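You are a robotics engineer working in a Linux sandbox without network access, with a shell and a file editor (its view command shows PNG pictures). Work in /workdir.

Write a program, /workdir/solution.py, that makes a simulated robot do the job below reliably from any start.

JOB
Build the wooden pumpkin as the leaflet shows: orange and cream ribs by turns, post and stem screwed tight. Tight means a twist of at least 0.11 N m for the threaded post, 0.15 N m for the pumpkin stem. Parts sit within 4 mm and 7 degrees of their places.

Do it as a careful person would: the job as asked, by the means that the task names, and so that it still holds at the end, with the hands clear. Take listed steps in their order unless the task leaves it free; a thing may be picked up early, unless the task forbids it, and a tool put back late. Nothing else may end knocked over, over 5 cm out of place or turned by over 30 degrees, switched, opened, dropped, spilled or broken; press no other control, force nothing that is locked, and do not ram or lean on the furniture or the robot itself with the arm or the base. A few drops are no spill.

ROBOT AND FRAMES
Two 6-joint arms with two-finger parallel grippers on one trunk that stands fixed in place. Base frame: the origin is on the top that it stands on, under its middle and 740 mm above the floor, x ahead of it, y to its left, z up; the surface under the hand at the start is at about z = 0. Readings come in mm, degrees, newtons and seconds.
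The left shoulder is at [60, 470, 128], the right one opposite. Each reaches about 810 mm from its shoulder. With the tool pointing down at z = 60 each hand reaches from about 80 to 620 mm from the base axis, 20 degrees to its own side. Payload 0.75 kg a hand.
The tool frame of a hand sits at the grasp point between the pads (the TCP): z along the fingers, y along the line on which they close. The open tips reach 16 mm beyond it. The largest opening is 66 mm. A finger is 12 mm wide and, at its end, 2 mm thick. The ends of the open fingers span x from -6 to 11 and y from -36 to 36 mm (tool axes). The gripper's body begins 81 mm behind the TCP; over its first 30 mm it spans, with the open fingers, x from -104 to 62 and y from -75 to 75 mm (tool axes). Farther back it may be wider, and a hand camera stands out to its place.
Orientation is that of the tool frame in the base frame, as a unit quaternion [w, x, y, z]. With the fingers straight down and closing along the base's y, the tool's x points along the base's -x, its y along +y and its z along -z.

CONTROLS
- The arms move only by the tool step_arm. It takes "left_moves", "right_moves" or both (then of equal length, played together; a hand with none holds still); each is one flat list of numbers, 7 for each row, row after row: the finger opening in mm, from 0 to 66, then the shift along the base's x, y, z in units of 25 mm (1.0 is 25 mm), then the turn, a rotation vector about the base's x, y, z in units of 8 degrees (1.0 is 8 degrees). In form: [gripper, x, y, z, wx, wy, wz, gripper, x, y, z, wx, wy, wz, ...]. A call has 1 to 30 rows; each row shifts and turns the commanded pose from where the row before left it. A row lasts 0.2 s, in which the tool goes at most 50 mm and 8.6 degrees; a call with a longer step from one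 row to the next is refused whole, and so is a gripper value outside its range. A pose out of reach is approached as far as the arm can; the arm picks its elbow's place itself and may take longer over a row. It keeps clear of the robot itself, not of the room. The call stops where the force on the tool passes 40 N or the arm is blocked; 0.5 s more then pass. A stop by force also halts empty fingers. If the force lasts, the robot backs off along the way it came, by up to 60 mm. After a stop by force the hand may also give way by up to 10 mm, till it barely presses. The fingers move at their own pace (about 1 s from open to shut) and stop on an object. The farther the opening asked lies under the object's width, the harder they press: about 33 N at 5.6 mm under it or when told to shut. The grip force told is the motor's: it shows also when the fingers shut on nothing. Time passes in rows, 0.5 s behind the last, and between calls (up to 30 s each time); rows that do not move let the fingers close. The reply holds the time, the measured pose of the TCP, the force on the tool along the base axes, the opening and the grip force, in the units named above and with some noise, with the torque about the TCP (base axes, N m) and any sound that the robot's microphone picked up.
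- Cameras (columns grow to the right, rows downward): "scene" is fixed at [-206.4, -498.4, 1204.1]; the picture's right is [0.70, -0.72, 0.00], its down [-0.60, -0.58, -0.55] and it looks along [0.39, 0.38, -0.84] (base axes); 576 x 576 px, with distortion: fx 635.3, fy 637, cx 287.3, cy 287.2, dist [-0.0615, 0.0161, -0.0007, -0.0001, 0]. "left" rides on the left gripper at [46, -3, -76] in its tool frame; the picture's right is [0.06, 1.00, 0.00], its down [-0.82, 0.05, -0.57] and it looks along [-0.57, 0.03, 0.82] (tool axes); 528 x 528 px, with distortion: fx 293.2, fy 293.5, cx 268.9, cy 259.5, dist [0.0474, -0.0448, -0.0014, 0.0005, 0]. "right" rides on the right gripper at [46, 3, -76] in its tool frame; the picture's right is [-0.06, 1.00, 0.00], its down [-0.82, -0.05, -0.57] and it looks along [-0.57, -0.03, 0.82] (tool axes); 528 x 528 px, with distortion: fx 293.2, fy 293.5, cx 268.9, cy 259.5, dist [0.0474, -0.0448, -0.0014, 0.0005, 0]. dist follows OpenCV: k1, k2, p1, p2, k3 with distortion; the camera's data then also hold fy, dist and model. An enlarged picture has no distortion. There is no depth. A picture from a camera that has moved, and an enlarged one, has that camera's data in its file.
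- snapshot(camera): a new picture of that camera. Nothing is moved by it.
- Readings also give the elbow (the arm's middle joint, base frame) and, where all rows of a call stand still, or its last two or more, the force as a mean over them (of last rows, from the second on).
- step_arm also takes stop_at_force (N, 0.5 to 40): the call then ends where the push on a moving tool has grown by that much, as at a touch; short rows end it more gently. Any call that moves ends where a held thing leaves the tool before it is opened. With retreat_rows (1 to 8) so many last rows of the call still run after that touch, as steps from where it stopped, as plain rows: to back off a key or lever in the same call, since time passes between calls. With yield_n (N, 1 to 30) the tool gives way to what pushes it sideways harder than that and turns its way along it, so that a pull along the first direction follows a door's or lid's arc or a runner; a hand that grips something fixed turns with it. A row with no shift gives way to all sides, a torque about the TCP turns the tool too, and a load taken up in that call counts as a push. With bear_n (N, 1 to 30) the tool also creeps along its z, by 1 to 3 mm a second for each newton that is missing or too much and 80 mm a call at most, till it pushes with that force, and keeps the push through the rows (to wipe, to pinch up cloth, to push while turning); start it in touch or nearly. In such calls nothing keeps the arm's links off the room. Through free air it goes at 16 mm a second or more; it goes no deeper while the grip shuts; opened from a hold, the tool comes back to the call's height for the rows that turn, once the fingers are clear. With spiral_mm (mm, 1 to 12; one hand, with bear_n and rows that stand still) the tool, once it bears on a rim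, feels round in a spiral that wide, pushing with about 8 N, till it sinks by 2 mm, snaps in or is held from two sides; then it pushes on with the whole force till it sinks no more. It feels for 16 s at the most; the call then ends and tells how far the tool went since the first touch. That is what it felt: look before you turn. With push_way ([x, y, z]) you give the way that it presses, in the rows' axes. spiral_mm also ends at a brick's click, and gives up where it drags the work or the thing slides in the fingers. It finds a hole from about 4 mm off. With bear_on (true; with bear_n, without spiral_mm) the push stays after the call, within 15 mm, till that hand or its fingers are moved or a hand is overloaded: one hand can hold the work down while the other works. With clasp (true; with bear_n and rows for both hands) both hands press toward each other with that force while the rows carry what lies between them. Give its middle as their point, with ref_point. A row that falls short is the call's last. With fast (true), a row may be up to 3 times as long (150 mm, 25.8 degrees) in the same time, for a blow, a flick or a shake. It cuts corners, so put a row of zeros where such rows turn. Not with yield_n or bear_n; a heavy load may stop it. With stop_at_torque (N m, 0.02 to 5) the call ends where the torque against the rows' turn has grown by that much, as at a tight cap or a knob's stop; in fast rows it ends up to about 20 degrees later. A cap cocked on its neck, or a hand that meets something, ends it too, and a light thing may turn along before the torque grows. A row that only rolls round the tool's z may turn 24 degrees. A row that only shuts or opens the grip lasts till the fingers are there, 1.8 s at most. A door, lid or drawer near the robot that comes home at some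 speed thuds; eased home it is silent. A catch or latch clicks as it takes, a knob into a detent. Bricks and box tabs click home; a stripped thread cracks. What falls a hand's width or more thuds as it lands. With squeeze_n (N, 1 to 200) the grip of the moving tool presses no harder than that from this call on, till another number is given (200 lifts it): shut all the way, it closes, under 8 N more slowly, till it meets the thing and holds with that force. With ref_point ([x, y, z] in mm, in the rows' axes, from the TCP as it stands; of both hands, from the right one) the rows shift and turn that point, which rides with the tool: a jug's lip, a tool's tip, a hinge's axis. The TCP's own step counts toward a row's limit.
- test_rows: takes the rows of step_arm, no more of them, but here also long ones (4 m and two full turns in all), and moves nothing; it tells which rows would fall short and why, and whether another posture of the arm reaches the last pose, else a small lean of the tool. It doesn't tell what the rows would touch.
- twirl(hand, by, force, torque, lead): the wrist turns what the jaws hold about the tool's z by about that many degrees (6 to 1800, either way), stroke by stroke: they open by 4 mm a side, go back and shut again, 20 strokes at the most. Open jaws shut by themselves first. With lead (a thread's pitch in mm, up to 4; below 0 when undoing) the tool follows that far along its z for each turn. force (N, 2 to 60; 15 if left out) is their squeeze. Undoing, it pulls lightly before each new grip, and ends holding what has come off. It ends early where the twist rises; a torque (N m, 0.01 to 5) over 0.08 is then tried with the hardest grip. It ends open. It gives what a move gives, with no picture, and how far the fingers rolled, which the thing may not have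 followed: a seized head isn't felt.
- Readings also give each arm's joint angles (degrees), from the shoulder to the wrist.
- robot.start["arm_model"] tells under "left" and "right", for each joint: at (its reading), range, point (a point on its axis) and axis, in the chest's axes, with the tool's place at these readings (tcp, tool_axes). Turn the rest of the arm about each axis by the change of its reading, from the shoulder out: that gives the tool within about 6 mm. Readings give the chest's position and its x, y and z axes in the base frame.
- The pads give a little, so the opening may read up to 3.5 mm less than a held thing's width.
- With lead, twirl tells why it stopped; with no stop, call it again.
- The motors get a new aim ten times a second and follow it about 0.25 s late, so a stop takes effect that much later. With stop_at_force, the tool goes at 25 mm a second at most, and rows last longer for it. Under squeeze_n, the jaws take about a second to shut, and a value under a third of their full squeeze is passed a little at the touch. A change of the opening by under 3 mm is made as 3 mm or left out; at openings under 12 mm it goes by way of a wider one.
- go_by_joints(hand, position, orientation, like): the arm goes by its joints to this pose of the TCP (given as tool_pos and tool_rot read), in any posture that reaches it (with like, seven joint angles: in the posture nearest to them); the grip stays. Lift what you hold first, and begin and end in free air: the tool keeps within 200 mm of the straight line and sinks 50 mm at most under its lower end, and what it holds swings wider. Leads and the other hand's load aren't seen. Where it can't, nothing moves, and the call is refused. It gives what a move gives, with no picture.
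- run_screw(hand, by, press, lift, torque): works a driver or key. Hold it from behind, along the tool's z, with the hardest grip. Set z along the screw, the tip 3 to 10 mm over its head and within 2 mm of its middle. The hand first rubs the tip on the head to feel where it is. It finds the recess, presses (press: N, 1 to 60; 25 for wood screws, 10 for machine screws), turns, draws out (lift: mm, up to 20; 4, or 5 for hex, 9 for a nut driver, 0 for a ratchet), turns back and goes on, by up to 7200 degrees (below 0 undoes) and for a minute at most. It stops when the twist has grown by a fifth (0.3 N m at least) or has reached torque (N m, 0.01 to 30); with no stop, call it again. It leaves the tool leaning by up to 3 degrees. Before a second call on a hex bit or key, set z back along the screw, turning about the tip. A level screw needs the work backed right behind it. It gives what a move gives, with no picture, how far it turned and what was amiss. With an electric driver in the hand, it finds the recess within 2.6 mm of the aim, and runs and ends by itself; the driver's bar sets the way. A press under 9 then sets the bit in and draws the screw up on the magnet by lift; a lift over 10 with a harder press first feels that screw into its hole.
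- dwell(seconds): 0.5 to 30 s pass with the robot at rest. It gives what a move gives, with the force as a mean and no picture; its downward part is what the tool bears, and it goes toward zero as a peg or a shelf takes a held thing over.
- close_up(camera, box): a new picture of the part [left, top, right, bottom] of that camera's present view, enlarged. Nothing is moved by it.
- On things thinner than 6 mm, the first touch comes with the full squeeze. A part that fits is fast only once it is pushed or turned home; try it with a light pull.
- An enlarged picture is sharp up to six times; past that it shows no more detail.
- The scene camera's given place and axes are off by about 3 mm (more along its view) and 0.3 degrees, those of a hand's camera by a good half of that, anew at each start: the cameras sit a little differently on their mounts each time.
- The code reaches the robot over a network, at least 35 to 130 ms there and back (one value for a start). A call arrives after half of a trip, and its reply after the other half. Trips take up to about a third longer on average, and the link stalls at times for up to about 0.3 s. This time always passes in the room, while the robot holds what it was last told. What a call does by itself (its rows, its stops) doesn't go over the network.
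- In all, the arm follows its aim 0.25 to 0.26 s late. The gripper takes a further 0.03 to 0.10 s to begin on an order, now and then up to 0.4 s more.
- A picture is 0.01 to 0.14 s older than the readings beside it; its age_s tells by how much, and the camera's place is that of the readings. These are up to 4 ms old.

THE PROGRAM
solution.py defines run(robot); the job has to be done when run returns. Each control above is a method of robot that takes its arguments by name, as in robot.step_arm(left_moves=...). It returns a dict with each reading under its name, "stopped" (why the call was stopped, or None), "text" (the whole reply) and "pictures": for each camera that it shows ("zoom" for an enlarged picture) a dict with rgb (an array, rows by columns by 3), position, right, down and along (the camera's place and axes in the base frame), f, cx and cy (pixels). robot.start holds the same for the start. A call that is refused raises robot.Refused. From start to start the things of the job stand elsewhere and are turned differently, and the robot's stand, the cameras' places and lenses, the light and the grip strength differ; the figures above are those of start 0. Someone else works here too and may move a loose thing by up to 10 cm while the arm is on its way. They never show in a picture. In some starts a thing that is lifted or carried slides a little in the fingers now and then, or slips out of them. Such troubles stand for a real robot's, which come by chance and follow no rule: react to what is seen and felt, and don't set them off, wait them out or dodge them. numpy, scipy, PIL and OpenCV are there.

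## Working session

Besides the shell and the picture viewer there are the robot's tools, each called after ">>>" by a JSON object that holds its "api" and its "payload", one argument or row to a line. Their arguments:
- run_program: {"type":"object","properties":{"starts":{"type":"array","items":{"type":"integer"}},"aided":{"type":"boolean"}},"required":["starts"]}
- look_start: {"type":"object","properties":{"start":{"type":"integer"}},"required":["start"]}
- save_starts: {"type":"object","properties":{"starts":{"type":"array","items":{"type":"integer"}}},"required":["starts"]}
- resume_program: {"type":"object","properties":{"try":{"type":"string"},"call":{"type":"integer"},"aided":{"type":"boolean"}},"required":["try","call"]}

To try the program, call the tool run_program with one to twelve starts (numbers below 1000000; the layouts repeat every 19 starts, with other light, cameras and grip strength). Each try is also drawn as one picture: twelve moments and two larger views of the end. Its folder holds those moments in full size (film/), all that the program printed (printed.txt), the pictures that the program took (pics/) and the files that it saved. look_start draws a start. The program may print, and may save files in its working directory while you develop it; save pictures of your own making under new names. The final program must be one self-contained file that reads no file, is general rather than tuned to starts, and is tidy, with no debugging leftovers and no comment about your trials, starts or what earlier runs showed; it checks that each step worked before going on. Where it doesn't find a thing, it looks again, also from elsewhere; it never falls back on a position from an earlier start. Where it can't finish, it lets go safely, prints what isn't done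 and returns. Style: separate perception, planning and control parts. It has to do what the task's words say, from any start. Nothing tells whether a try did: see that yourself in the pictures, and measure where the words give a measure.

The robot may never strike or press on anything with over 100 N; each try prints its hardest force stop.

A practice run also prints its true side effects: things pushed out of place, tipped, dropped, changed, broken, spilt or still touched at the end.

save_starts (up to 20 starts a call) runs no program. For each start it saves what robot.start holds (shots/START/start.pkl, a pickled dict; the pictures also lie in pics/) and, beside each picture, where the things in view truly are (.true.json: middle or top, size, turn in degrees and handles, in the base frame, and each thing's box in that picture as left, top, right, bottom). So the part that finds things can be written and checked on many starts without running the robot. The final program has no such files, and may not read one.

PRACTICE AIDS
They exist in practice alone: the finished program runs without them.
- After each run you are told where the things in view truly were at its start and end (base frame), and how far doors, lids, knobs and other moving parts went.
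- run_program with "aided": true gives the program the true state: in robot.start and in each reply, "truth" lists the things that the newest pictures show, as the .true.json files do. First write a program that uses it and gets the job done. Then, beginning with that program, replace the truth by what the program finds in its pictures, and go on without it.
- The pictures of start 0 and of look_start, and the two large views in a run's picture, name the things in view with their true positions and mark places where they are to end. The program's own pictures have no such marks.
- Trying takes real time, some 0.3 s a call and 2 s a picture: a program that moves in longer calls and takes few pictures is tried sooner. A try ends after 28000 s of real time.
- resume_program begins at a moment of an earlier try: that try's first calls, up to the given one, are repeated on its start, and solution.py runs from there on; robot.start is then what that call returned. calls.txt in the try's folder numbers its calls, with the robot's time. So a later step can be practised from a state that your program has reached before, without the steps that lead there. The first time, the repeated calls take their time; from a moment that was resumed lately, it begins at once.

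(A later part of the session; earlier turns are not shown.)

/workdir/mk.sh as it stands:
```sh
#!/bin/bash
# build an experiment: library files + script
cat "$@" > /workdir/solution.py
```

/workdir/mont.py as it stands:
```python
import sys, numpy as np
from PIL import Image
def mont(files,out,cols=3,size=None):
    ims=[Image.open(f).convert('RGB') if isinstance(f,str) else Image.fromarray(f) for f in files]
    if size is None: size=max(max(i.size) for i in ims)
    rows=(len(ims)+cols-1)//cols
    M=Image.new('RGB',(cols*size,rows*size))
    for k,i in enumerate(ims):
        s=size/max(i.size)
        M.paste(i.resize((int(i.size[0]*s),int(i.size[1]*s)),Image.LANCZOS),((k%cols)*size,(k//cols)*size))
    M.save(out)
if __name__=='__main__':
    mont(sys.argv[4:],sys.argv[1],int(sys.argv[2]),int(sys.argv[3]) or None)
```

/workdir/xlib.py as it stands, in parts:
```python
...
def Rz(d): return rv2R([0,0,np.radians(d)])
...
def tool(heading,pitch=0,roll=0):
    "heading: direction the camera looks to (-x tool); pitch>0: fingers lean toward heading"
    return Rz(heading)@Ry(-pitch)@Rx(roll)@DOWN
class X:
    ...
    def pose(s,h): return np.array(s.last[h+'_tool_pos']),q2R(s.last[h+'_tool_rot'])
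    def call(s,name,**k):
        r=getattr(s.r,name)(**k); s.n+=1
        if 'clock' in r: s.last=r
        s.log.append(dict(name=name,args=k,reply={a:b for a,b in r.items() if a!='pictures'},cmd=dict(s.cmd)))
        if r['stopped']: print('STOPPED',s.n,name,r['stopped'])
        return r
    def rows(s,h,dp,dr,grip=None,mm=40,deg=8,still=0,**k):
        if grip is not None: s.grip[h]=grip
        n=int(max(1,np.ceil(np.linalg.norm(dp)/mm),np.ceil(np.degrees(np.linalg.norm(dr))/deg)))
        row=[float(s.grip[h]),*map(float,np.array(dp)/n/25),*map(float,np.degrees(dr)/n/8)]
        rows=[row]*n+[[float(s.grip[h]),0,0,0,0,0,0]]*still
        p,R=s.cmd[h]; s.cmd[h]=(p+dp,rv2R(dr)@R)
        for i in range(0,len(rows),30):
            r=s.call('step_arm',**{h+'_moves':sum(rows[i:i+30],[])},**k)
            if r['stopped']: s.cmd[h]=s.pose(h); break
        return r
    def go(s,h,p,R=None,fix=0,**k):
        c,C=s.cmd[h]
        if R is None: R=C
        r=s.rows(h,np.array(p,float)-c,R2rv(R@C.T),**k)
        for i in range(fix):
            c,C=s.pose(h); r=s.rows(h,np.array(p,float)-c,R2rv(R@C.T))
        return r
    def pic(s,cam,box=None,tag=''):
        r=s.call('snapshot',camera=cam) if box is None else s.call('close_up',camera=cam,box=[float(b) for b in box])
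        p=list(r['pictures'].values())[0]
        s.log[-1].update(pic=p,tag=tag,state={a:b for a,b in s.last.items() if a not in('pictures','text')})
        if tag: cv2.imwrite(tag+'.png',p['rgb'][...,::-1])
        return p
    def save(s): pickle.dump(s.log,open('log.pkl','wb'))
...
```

View /workdir/v/a.png

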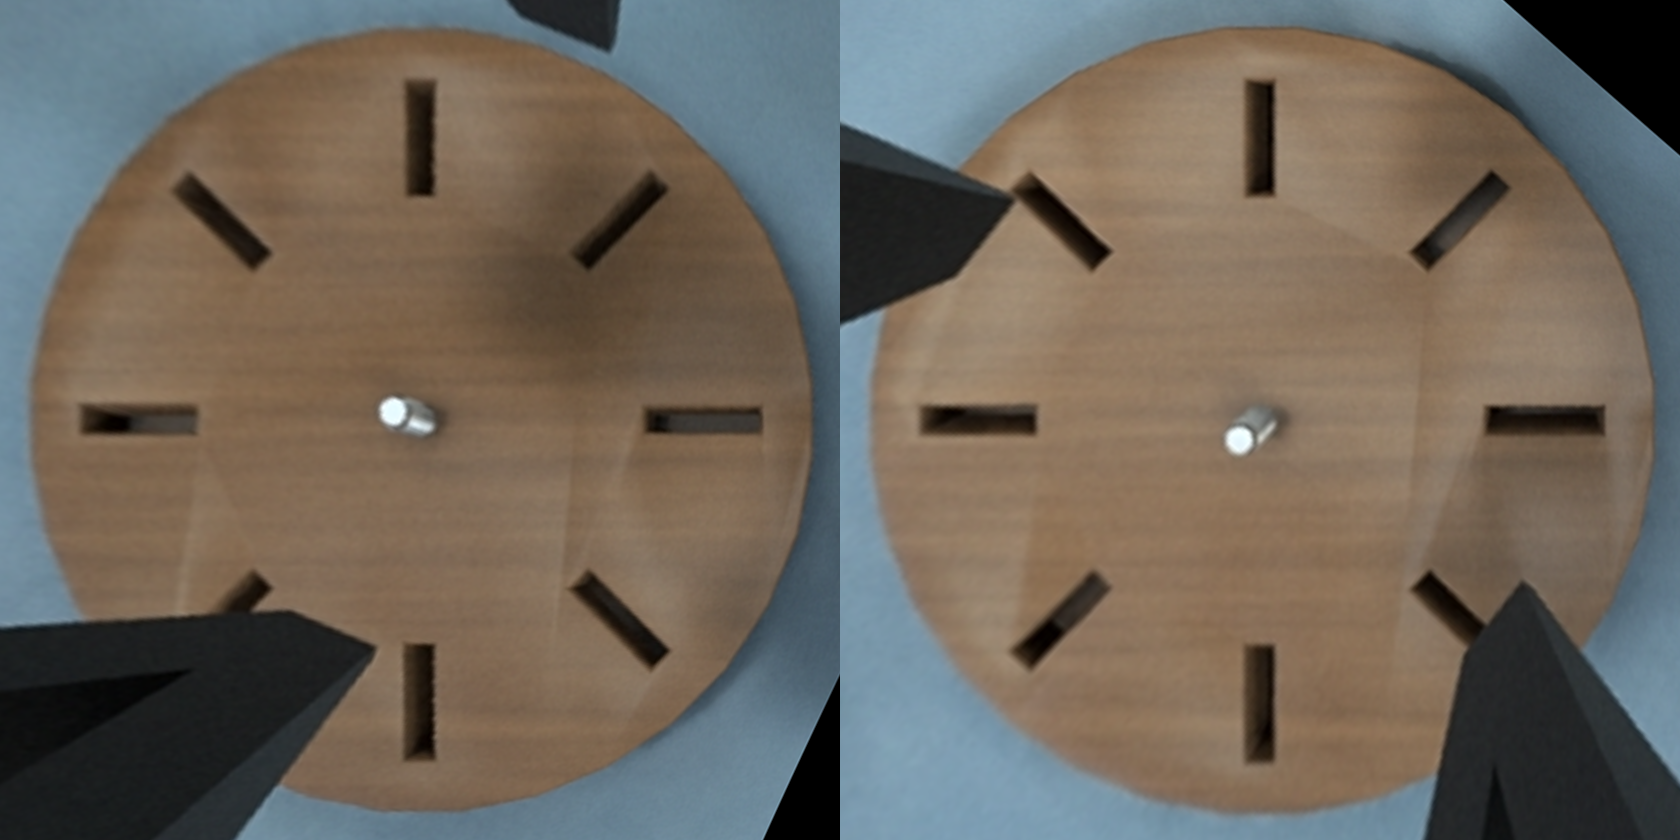

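```bash
cd /workdir; cat >> xlib.py <<'EOF'
CAM=np.array([46,0,-76.])
def lookpose(target,heading,elev,dist,off=12):
    R=tool(heading,90-elev-off); d=R@np.array([-np.sin(np.radians(off)),0,np.cos(np.radians(off))])
    return np.array(target,float)-d*dist-R@CAM,R
def pix(p,P):
    d=np.asarray(P,float)-p['position']; z=d@p['along']
    return np.array([p['cx']+p['f']*(d@p['right'])/z,p['cy']+p['f']*(d@p['down'])/z]),p['f']/z
def zoom(x,cam,P,mm,tag=''):
    p=x.pic(cam,tag=tag+'_full' if tag else '') if cam!='scene' else x.r.start['pictures']['scene']
    uv,s=pix(p,P); n=p['rgb'].shape[0]; hw=min(max(mm*s/2,n/12),n/2-1); uv=np.clip(uv,hw,n-hw)
    return x.pic(cam,[uv[0]-hw,uv[1]-hw,uv[0]+hw,uv[1]+hw],tag)
EOF
python3 - <<'EOF'
s=open('/workdir/xlib.py').read()
s=s.replace("        if r['stopped']: print('STOPPED',s.n,name,r['stopped'])\n","        if r['stopped']: print('STOPPED',s.n,name,r['stopped'])\n        for a in r:\n            if a not in('stopped','text','truth','pictures','taken','clock') and not a.startswith(('left_','right_','chest')) and 'joints allow' not in a and 'times;' not in a: print('   NOTE',s.n,a,':',r[a])\n")
s=s.replace("if r['stopped']: s.cmd[h]=s.pose(h); break","if r['stopped'] or any('out of reach' in a for a in r): s.cmd[h]=s.pose(h); break")
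open('/workdir/xlib.py','w').write(s)
EOF
cat > e2.py <<'EOF'
def run(robot):
    x=X(robot); h='right'; o='left'
    T={}
    for t in robot.start['truth']: T.setdefault(t['name'],[]).append(t)
    x.go(h,x.cmd[h][0]+[0,0,60])
    # slots close
    x.go(h,[240,-70,260],tool(70))
    B=np.array([252,-18,24.]); s=B+Rz(-87)@[70,0,0]
    x.go(h,*lookpose(s,93,89,150,5),fix=1); zoom(x,h,s,50,'slot')
    x.go(h,*lookpose(B,70,45,170),fix=1); zoom(x,h,B+[0,0,7],40,'stud')
    x.go(h,[300,-200,260],tool(30))
    def show(h,o,tag,c,size,hd):
        p=x.pose(h)[0]+c
        x.go(o,*lookpose(p,hd,5,300),fix=1)
        zoom(x,o,p,size,tag+'_side'); x.pic(h,tag=tag+'_own'); zoom(x,'scene',p,size,tag+'_scene')
    def take(h,p,hd,op,up):
        x.go(h,p+[0,0,up],tool(hd),grip=op); x.go(h,p+[0,0,30],fix=1); x.go(h,p,fix=2); x.show(h,'at'); x.pic(h,tag=f'pre{x.n}')
        x.rows(h,np.zeros(3),np.zeros(3),grip=0); x.show(h,'shut'); c=x.cmd[h]
        x.go(h,x.cmd[h][0]+[0,0,up],mm=15); x.show(h,'up'); return c
    def back(h,c,op,up):
        x.go(h,c[0]+[0,0,up],c[1]); x.go(h,c[0]+[0,0,25]); x.go(h,c[0]+[0,0,-3],mm=5,stop_at_force=20); x.show(h,'back')
        x.rows(h,np.zeros(3),np.zeros(3),grip=op); x.go(h,x.cmd[h][0]+[0,0,up])
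    t=[t for t in T['orange rib'] if t['centre'][1]<0][0]
    p=np.array(t['centre'])+Rz(t['yaw'])@[5,0,62]
    c=take(h,p,t['yaw']-180,30,130)
    x.go(h,[300,-80,290],tool(20))
    show(h,o,'rib',Rz(20)@[5,0,-62],190,-70)
    p=x.pose(h)[0]
    zoom(x,o,p+[0,0,-120],70,'rib_tenon'); zoom(x,o,p+Rz(20)@[40,0,0],70,'rib_tip')
    x.go(h,p,tool(65)); zoom(x,o,p+[0,0,-120],70,'rib_tenon2'); zoom(x,o,p+Rz(65)@[40,0,0],70,'rib_tip2')
    x.go(h,p,tool(110)); zoom(x,o,p+[0,0,-120],70,'rib_tenon3');zoom(x,o,p+[0,0,-40],170,'rib_3')
    x.go(h,[320,-120,290],tool(30))
    back(h,c,30,130)
    t=T['wooden leaf'][0]
    p=np.array(t['centre'])+Rz(t['yaw'])@[0,0,15]
    x.go(h,[250,-200,260],tool(20))
    c=take(h,p,t['yaw']+180,30,130)
    x.go(h,[300,-80,230],tool(20))
    show(h,o,'leaf',Rz(20)@[0,0,-15],100,-70)
    x.go(h,[300,-80,230],tool(65)); zoom(x,o,x.pose(h)[0]+[0,0,-20],100,'leaf2')
    back(h,c,30,130)
    t=T['pumpkin stem'][0]
    c=take(h,np.array(t['centre'])+[0,0,8],50,50,130)
    x.go(h,[300,-80,230],tool(20))
    show(h,o,'stem',Rz(20)@[0,0,-8],80,-70)
    x.go(h,[300,-80,230],tool(110,50)); zoom(x,o,x.pose(h)[0],80,'stem2')
    x.go(h,[300,-80,230],tool(60))
    back(h,c,50,130)
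    h,o=o,h
    x.go(o,[250,-250,260],tool(60))
    x.go(h,[250,230,290],tool(-40))
    t=T['green crown'][0]
    c=take(h,np.array(t['centre'])+[0,0,9],-70,66,130)
    x.go(h,[280,80,230],tool(-20))
    show(h,o,'crown',Rz(20)@[0,0,-8],100,70)
    x.go(h,[280,80,230],tool(-110,60)); zoom(x,o,x.pose(h)[0],100,'crown2')
    x.go(h,[280,80,230],tool(-110,35)); zoom(x,o,x.pose(h)[0],100,'crown3')
    x.go(h,[280,80,230],tool(-70))
    back(h,c,66,130)
    x.go(h,[250,200,290],tool(-30))
    t=T['threaded post'][0]
    c=take(h,np.array(t['centre'])+[0,0,45],t['yaw']-90,36,160)
    x.go(h,[280,80,290],tool(-20))
    show(h,o,'post',Rz(20)@[0,0,-45],190,70)
    zoom(x,o,x.pose(h)[0]+[0,0,-110],60,'post_low')
    x.go(h,[280,130,270],tool(-110,60)); zoom(x,o,x.pose(h)[0]+x.pose(h)[1][:,2]*115,60,'post2')
    x.go(h,[280,130,290],tool(-60))
    back(h,c,36,160)
    x.save()
EOF
./mk.sh xlib.py e2.py
```

```text
(no output)
```

>>> {"api": "run_program", "payload": {
  "starts": [1],
  "aided": true
}}

```text
start 1: the program ran to its end; ended at 158 s after 155 calls; force stops 0; side effects: none; picture: runs/005_start1/film.png
truly, at the start (base frame, mm): round pumpkin base middle [252.0, -18.0, 19.0], turned -87.0 degrees; orange rib middle [427.0, 394.0, 78.0], turned 163.0 degrees; cream rib middle [402.0, 310.0, 78.0], turned 163.0 degrees; orange rib middle [415.0, 352.0, 78.0], turned 163.0 degrees; cream rib middle [450.0, -313.0, 78.0], turned 143.0 degrees; orange rib middle [477.0, -278.0, 78.0], turned 143.0 degrees; cream rib middle [389.0, 268.0, 78.0], turned 163.0 degrees; orange rib middle [423.0, -348.0, 78.0], turned 143.0 degrees; cream rib middle [397.0, -383.0, 78.0], turned 143.0 degrees; green crown middle [158.0, 149.0, 11.0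], turned -96.0 degrees; wooden leaf middle [149.0, -188.0, 43.0], turned -178.0 degrees; wooden leaf middle [151.0, -232.0, 43.0], turned -178.0 degrees; threaded post middle [370.0, 228.0, 81.0], turned 73.0 degrees; pumpkin stem middle [327.0, -186.0, 22.0], turned 73.0 degrees; short rib rack middle [432.0, -327.0, 11.0], turned -127.0 degrees; long rib rack middle [396.0, 312.0, 11.0], turned -107.0 degrees
truly, at the end (base frame, mm): round pumpkin base middle [252.0, -18.0, 19.0], turned -87.0 degrees; orange rib middle [427.0, 394.0, 78.0], turned 163.0 degrees; cream rib middle [402.0, 310.0, 78.0], turned 163.0 degrees; orange rib middle [415.0, 352.0, 78.0], turned 163.0 degrees; cream rib middle [450.0, -313.0, 78.0], turned 143.0 degrees; orange rib middle [397.0, -218.0, 52.0], turned -41.0 degrees; cream rib middle [390.0, 269.0, 78.0], turned 163.0 degrees; orange rib middle [424.0, -348.0, 78.0], turned 143.0 degrees; cream rib middle [397.0, -383.0, 78.0], turned 143.0 degrees; green crown middle [158.0, 146.0, 11.0], turned -96.0 degrees; wooden leaf middle [76.0, -192.0, 31.0], turned 3.0 degrees; wooden leaf middle [151.0, -236.0, 43.0], turned -177.0 degrees; threaded post middle [296.0, 255.0, 24.0], turned -70.0 degrees; pumpkin stem middle [329.0, -185.0, 22.0], turned 74.0 degrees; long rib rack middle [396.0, 312.0, 11.0], turned -107.0 degrees; leaf block middle [173.0, -213.0, 11.0], turned -87.0 degrees
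] [-0.2 -0.5  0.1] F [-3.2, -0.5, 12.1] T [-0.25, -0.13, -0.08] open 4.8 25.9 q [71.8, -2.0, 0.0, 127.5, 2.1, 54.2, 69.2]
78 at right [ 325.2 -188.2   28. ] err [-1.  -2.4 -4.3] [0.2 0.1 0.1] F [-2.3, -2.8, 1.0] T [0.06, -0.02, 0.08] open 49.6 0.1 q [46.7, 16.7, 0.0, 108.0, 0.0, 56.3, -3.1]
80 shut right [ 324.8 -188.6   28.1] err [-1.4 -2.8 -4.2] [0.  0.3 0.1] F [-3.8, -3.7, 0.8] T [0.04, -0.12, 0.01] open 22.4 25.9 q [46.7, 16.7, 0.0, 107.9, 0.0, 56.5, -3.1]
81 up right [ 324.9 -187.6  147.9] err [ -1.3  -1.8 -14.4] [-0.9  1.2  0.2] F [0.9, 0.6, -4.4] T [0.08, -0.06, -0.02] open 22.4 25.9 q [46.8, 8.5, 0.0, 94.6, 0.1, 79.3, -3.1]
95 back right [ 326.7 -187.    30.1] err [ 0.5 -1.2  0.8] [ 0.5 -0.2  0.4] F [0.3, 0.9, 3.2] T [-0.05, 0.04, 0.02] open 22.4 25.9 q [46.7, 16.6, 0.0, 107.7, 0.1, 56.2, -3.4]
   NOTE 99 left hand out of reach, approached as far as the arm can : row 1 (row 1: the arm can't take that pose from this posture; short by 9.0 mm and 6.0 degrees)
105 at left [158.4 149.2  19.3] err [-0.4  6.6  7.5] [-0.7 -0.5 -0.9] F [-2.7, 6.2, 0.7] T [-0.07, -0.08, -0.04] open 66.0 0.0 q [72.8, 10.3, 0.0, 120.0, 0.2, 51.3, 2.7]
107 shut left [158.9 148.8  19.4] err [0.1 6.2 7.6] [-0.5 -0.5 -0.5] F [-1.0, 4.2, 2.6] T [0.1, 0.09, 0.02] open 57.2 26.1 q [72.8, 10.4, 0.0, 119.7, 0.1, 51.6, 3.1]
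108 up left [158.3 146.4 141.3] err [-0.5  3.8 -0.5] [ 0.5 -0.1 -0.6] F [0.2, -0.2, -5.2] T [-0.12, 0.03, -0.04] open 57.2 25.8 q [73.0, 0.2, 0.0, 106.6, 0.1, 76.0, 3.2]
   NOTE 110 right hand out of reach, approached as far as the arm can : row 10 (row 10: the arm can't take that pose from this posture; short by 5.0 mm and 2.0 degrees)
125 back left [160.8 145.9  19.4] err [ 2.   3.3 10.6] [-1.1 -0.5 -0.3] F [0.9, -0.4, 2.9] T [0.1, 0.0, -0.02] open 57.2 26.3 q [72.6, 10.6, 0.0, 119.4, 0.3, 51.2, 3.0]
134 at left [368.5 228.6 122.7] err [-5.4  1.5  5. ] [ 0.6 -0.7 -0.3] F [-7.3, 4.2, -2.3] T [0.02, 0.0, 0.11] open 36.0 0.1 q [37.7, 9.6, 0.0, 98.1, 0.7, 73.2, 20.4]
136 shut left [369.  228.3 122.8] err [-4.9  1.2  5.1] [ 0.4 -0.9 -0.3] F [-3.9, 2.1, -0.6] T [0.11, 0.09, 0.09] open 18.6 26.5 q [37.7, 9.7, 0.0, 98.1, 0.7, 73.1, 20.3]
137 up left [372.6 227.6 281.3] err [-1.3  0.5  3.6] [ 0.3 -0.9 -0.7] F [-8.0, 5.5, -6.1] T [-0.09, -0.03, -0.01] open 18.6 26.3 q [37.4, 8.8, 0.0, 68.5, 0.7, 103.3, 20.1]
153 back left [378.5 227.9 136.5] err [ 4.6  0.8 21.8] [-1.3 -3.1  0. ] F [2.7, -1.7, 18.0] T [0.17, 0.08, 0.1] open 18.6 26.0 q [36.9, 8.6, 0.0, 96.8, 0.7, 72.6, 20.0]
```

```bash
cd /workdir/runs/005_start1; cut -c1-200 printed.txt | head -24; python3 ../../mont.py ../../v/a.png 4 0 slot.png stud.png rib_side.png rib_own.png rib_scene.png rib_tenon.png rib_tip.png rib_tenon2.png rib_tip2.png rib_tenon3.png rib_3.png pre*[0-9].png;  python3 ../../mont.py ../../v/a.png 4 460 slot.png stud.png rib_side.png rib_own.png rib_scene.png rib_tenon.png rib_tip.png rib_tenon2.png rib_tip2.png rib_tenon3.png rib_3.png rib_side_full.png; python3 ../../mont.py ../../v/b.png 4 460 leaf_side.png leaf_own.png leaf2.png stem_side.png stem_own.png stem2.png crown_side.png crown_own.png crown2.png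 crown3.png post_side.png post_own.png post_low.png post2.png post_scene.png crown_scene.png
```

```text
17 at right [ 472.5 -274.3  137. ] err [-1.3  1.4 -5.2] [-1.8  0.6  0.5] F [9.1, 4.4, 0.9] T [-0.08, 0.04, 0.0] open 30.0 0.2 q [25.1, 19.7, 0.0, 80.7, 0.7, 78.4, 62.7]
19 shut right [ 471.4 -274.8  136.4] err [-2.4  0.9 -5.8] [-1.6  1.   0.3] F [2.9, 1.3, 0.0] T [-0.03, -0.1, 0.03] open 4.8 26.3 q [24.9, 19.6, 0.0, 80.8, 1.1, 78.6, 62.7]
20 up right [ 471.7 -275.7  270.1] err [-2.1 -0.  -2.1] [-1.3  0.4  0.5] F [-11.4, -5.2, -7.7] T [-0.01, -0.05, 0.13] open 4.8 26.2 q [24.8, 20.5, 0.0, 53.7, 1.1, 104.1, 62.8]
45 back right [ 475.9 -275.   151.8] err [ 2.1  0.7 12.6] [-0.5 -1.4 -0.1] F [3.5, 1.8, 16.3] T [-0.22, 0.4, -0.04] open 5.0 26.0 q [24.7, 18.1, 0.0, 80.3, 1.1, 78.0, 62.9]
54 at right [ 148.3 -188.1   56.4] err [-0.1  0.5  2.5] [-0.7 -1.   0.3] F [-0.8, 3.3, 1.0] T [-0.01, -0.05, -0.08] open 30.0 0.0 q [71.9, -1.7, 0.0, 127.1, 1.3, 54.6, 69.6]
56 shut right [ 148.8 -188.5   56.3] err [0.4 0.1 2.4] [-0.7 -0.7  0.3] F [-0.3, 3.0, 1.6] T [0.04, -0.09, -0.08] open 4.6 26.2 q [71.6, -1.7, 0.0, 127.1, 1.6, 54.6, 69.1]
57 up right [ 147.8 -190.   178.1] err [-0.6 -1.4 -5.8] [-1.6 -0.1  0.7] F [0.1, 0.6, -4.7] T [0.06, 0.04, 0.11] open 4.4 26.1 q [71.6, -10.7, 0.0, 111.5, 1.5, 80.5, 69.3]
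70 back right [ 146.  -188.8   55.9] err [-2.4 -0.2  5. ] [-0.2 -0.5  0.1] F [-3.2, -0.5, 12.1] T [-0.25, -0.13, -0.08] open 4.8 25.9 q [71.8, -2.0, 0.0, 127.5, 2.1, 54.2, 69.2]
78 at right [ 325.2 -188.2   28. ] err [-1.  -2.4 -4.3] [0.2 0.1 0.1] F [-2.3, -2.8, 1.0] T [0.06, -0.02, 0.08] open 49.6 0.1 q [46.7, 16.7, 0.0, 108.0, 0.0, 56.3, -3.1]
80 shut right [ 324.8 -188.6   28.1] err [-1.4 -2.8 -4.2] [0.  0.3 0.1] F [-3.8, -3.7, 0.8] T [0.04, -0.12, 0.01] open 22.4 25.9 q [46.7, 16.7, 0.0, 107.9, 0.0, 56.5, -3.1]
81 up right [ 324.9 -187.6  147.9] err [ -1.3  -1.8 -14.4] [-0.9  1.2  0.2] F [0.9, 0.6, -4.4] T [0.08, -0.06, -0.02] open 22.4 25.9 q [46.8, 8.5, 0.0, 94.6, 0.1, 79.3, -3.1]
95 back right [ 326.7 -187.    30.1] err [ 0.5 -1.2  0.8] [ 0.5 -0.2  0.4] F [0.3, 0.9, 3.2] T [-0.05, 0.04, 0.02] open 22.4 25.9 q [46.7, 16.6, 0.0, 107.7, 0.1, 56.2, -3.4]
   NOTE 99 left hand out of reach, approached as far as the arm can : row 1 (row 1: the arm can't take that pose from this posture; short by 9.0 mm and 6.0 degrees)
105 at left [158.4 149.2  19.3] err [-0.4  6.6  7.5] [-0.7 -0.5 -0.9] F [-2.7, 6.2, 0.7] T [-0.07, -0.08, -0.04] open 66.0 0.0 q [72.8, 10.3, 0.0, 120.0, 0.2, 51.3, 2.7]
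107 shut left [158.9 148.8  19.4] err [0.1 6.2 7.6] [-0.5 -0.5 -0.5] F [-1.0, 4.2, 2.6] T [0.1, 0.09, 0.02] open 57.2 26.1 q [72.8, 10.4, 0.0, 119.7, 0.1, 51.6, 3.1]
108 up left [158.3 146.4 141.3] err [-0.5  3.8 -0.5] [ 0.5 -0.1 -0.6] F [0.2, -0.2, -5.2] T [-0.12, 0.03, -0.04] open 57.2 25.8 q [73.0, 0.2, 0.0, 106.6, 0.1, 76.0, 3.2]
   NOTE 110 right hand out of reach, approached as far as the arm can : row 10 (row 10: the arm can't take that pose from this posture; short by 5.0 mm and 2.0 degrees)
125 back left [160.8 145.9  19.4] err [ 2.   3.3 10.6] [-1.1 -0.5 -0.3] F [0.9, -0.4, 2.9] T [0.1, 0.0, -0.02] open 57.2 26.3 q [72.6, 10.6, 0.0, 119.4, 0.3, 51.2, 3.0]
134 at left [368.5 228.6 122.7] err [-5.4  1.5  5. ] [ 0.6 -0.7 -0.3] F [-7.3, 4.2, -2.3] T [0.02, 0.0, 0.11] open 36.0 0.1 q [37.7, 9.6, 0.0, 98.1, 0.7, 73.2, 20.4]
136 shut left [369.  228.3 122.8] err [-4.9  1.2  5.1] [ 0.4 -0.9 -0.3] F [-3.9, 2.1, -0.6] T [0.11, 0.09, 0.09] open 18.6 26.5 q [37.7, 9.7, 0.0, 98.1, 0.7, 73.1, 20.3]
137 up left [372.6 227.6 281.3] err [-1.3  0.5  3.6] [ 0.3 -0.9 -0.7] F [-8.0, 5.5, -6.1] T [-0.09, -0.03, -0.01] open 18.6 26.3 q [37.4, 8.8, 0.0, 68.5, 0.7, 103.3, 20.1]
153 back left [378.5 227.9 136.5] err [ 4.6  0.8 21.8] [-1.3 -3.1  0. ] F [2.7, -1.7, 18.0] T [0.17, 0.08, 0.1] open 18.6 26.0 q [36.9, 8.6, 0.0, 96.8, 0.7, 72.6, 20.0]
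```

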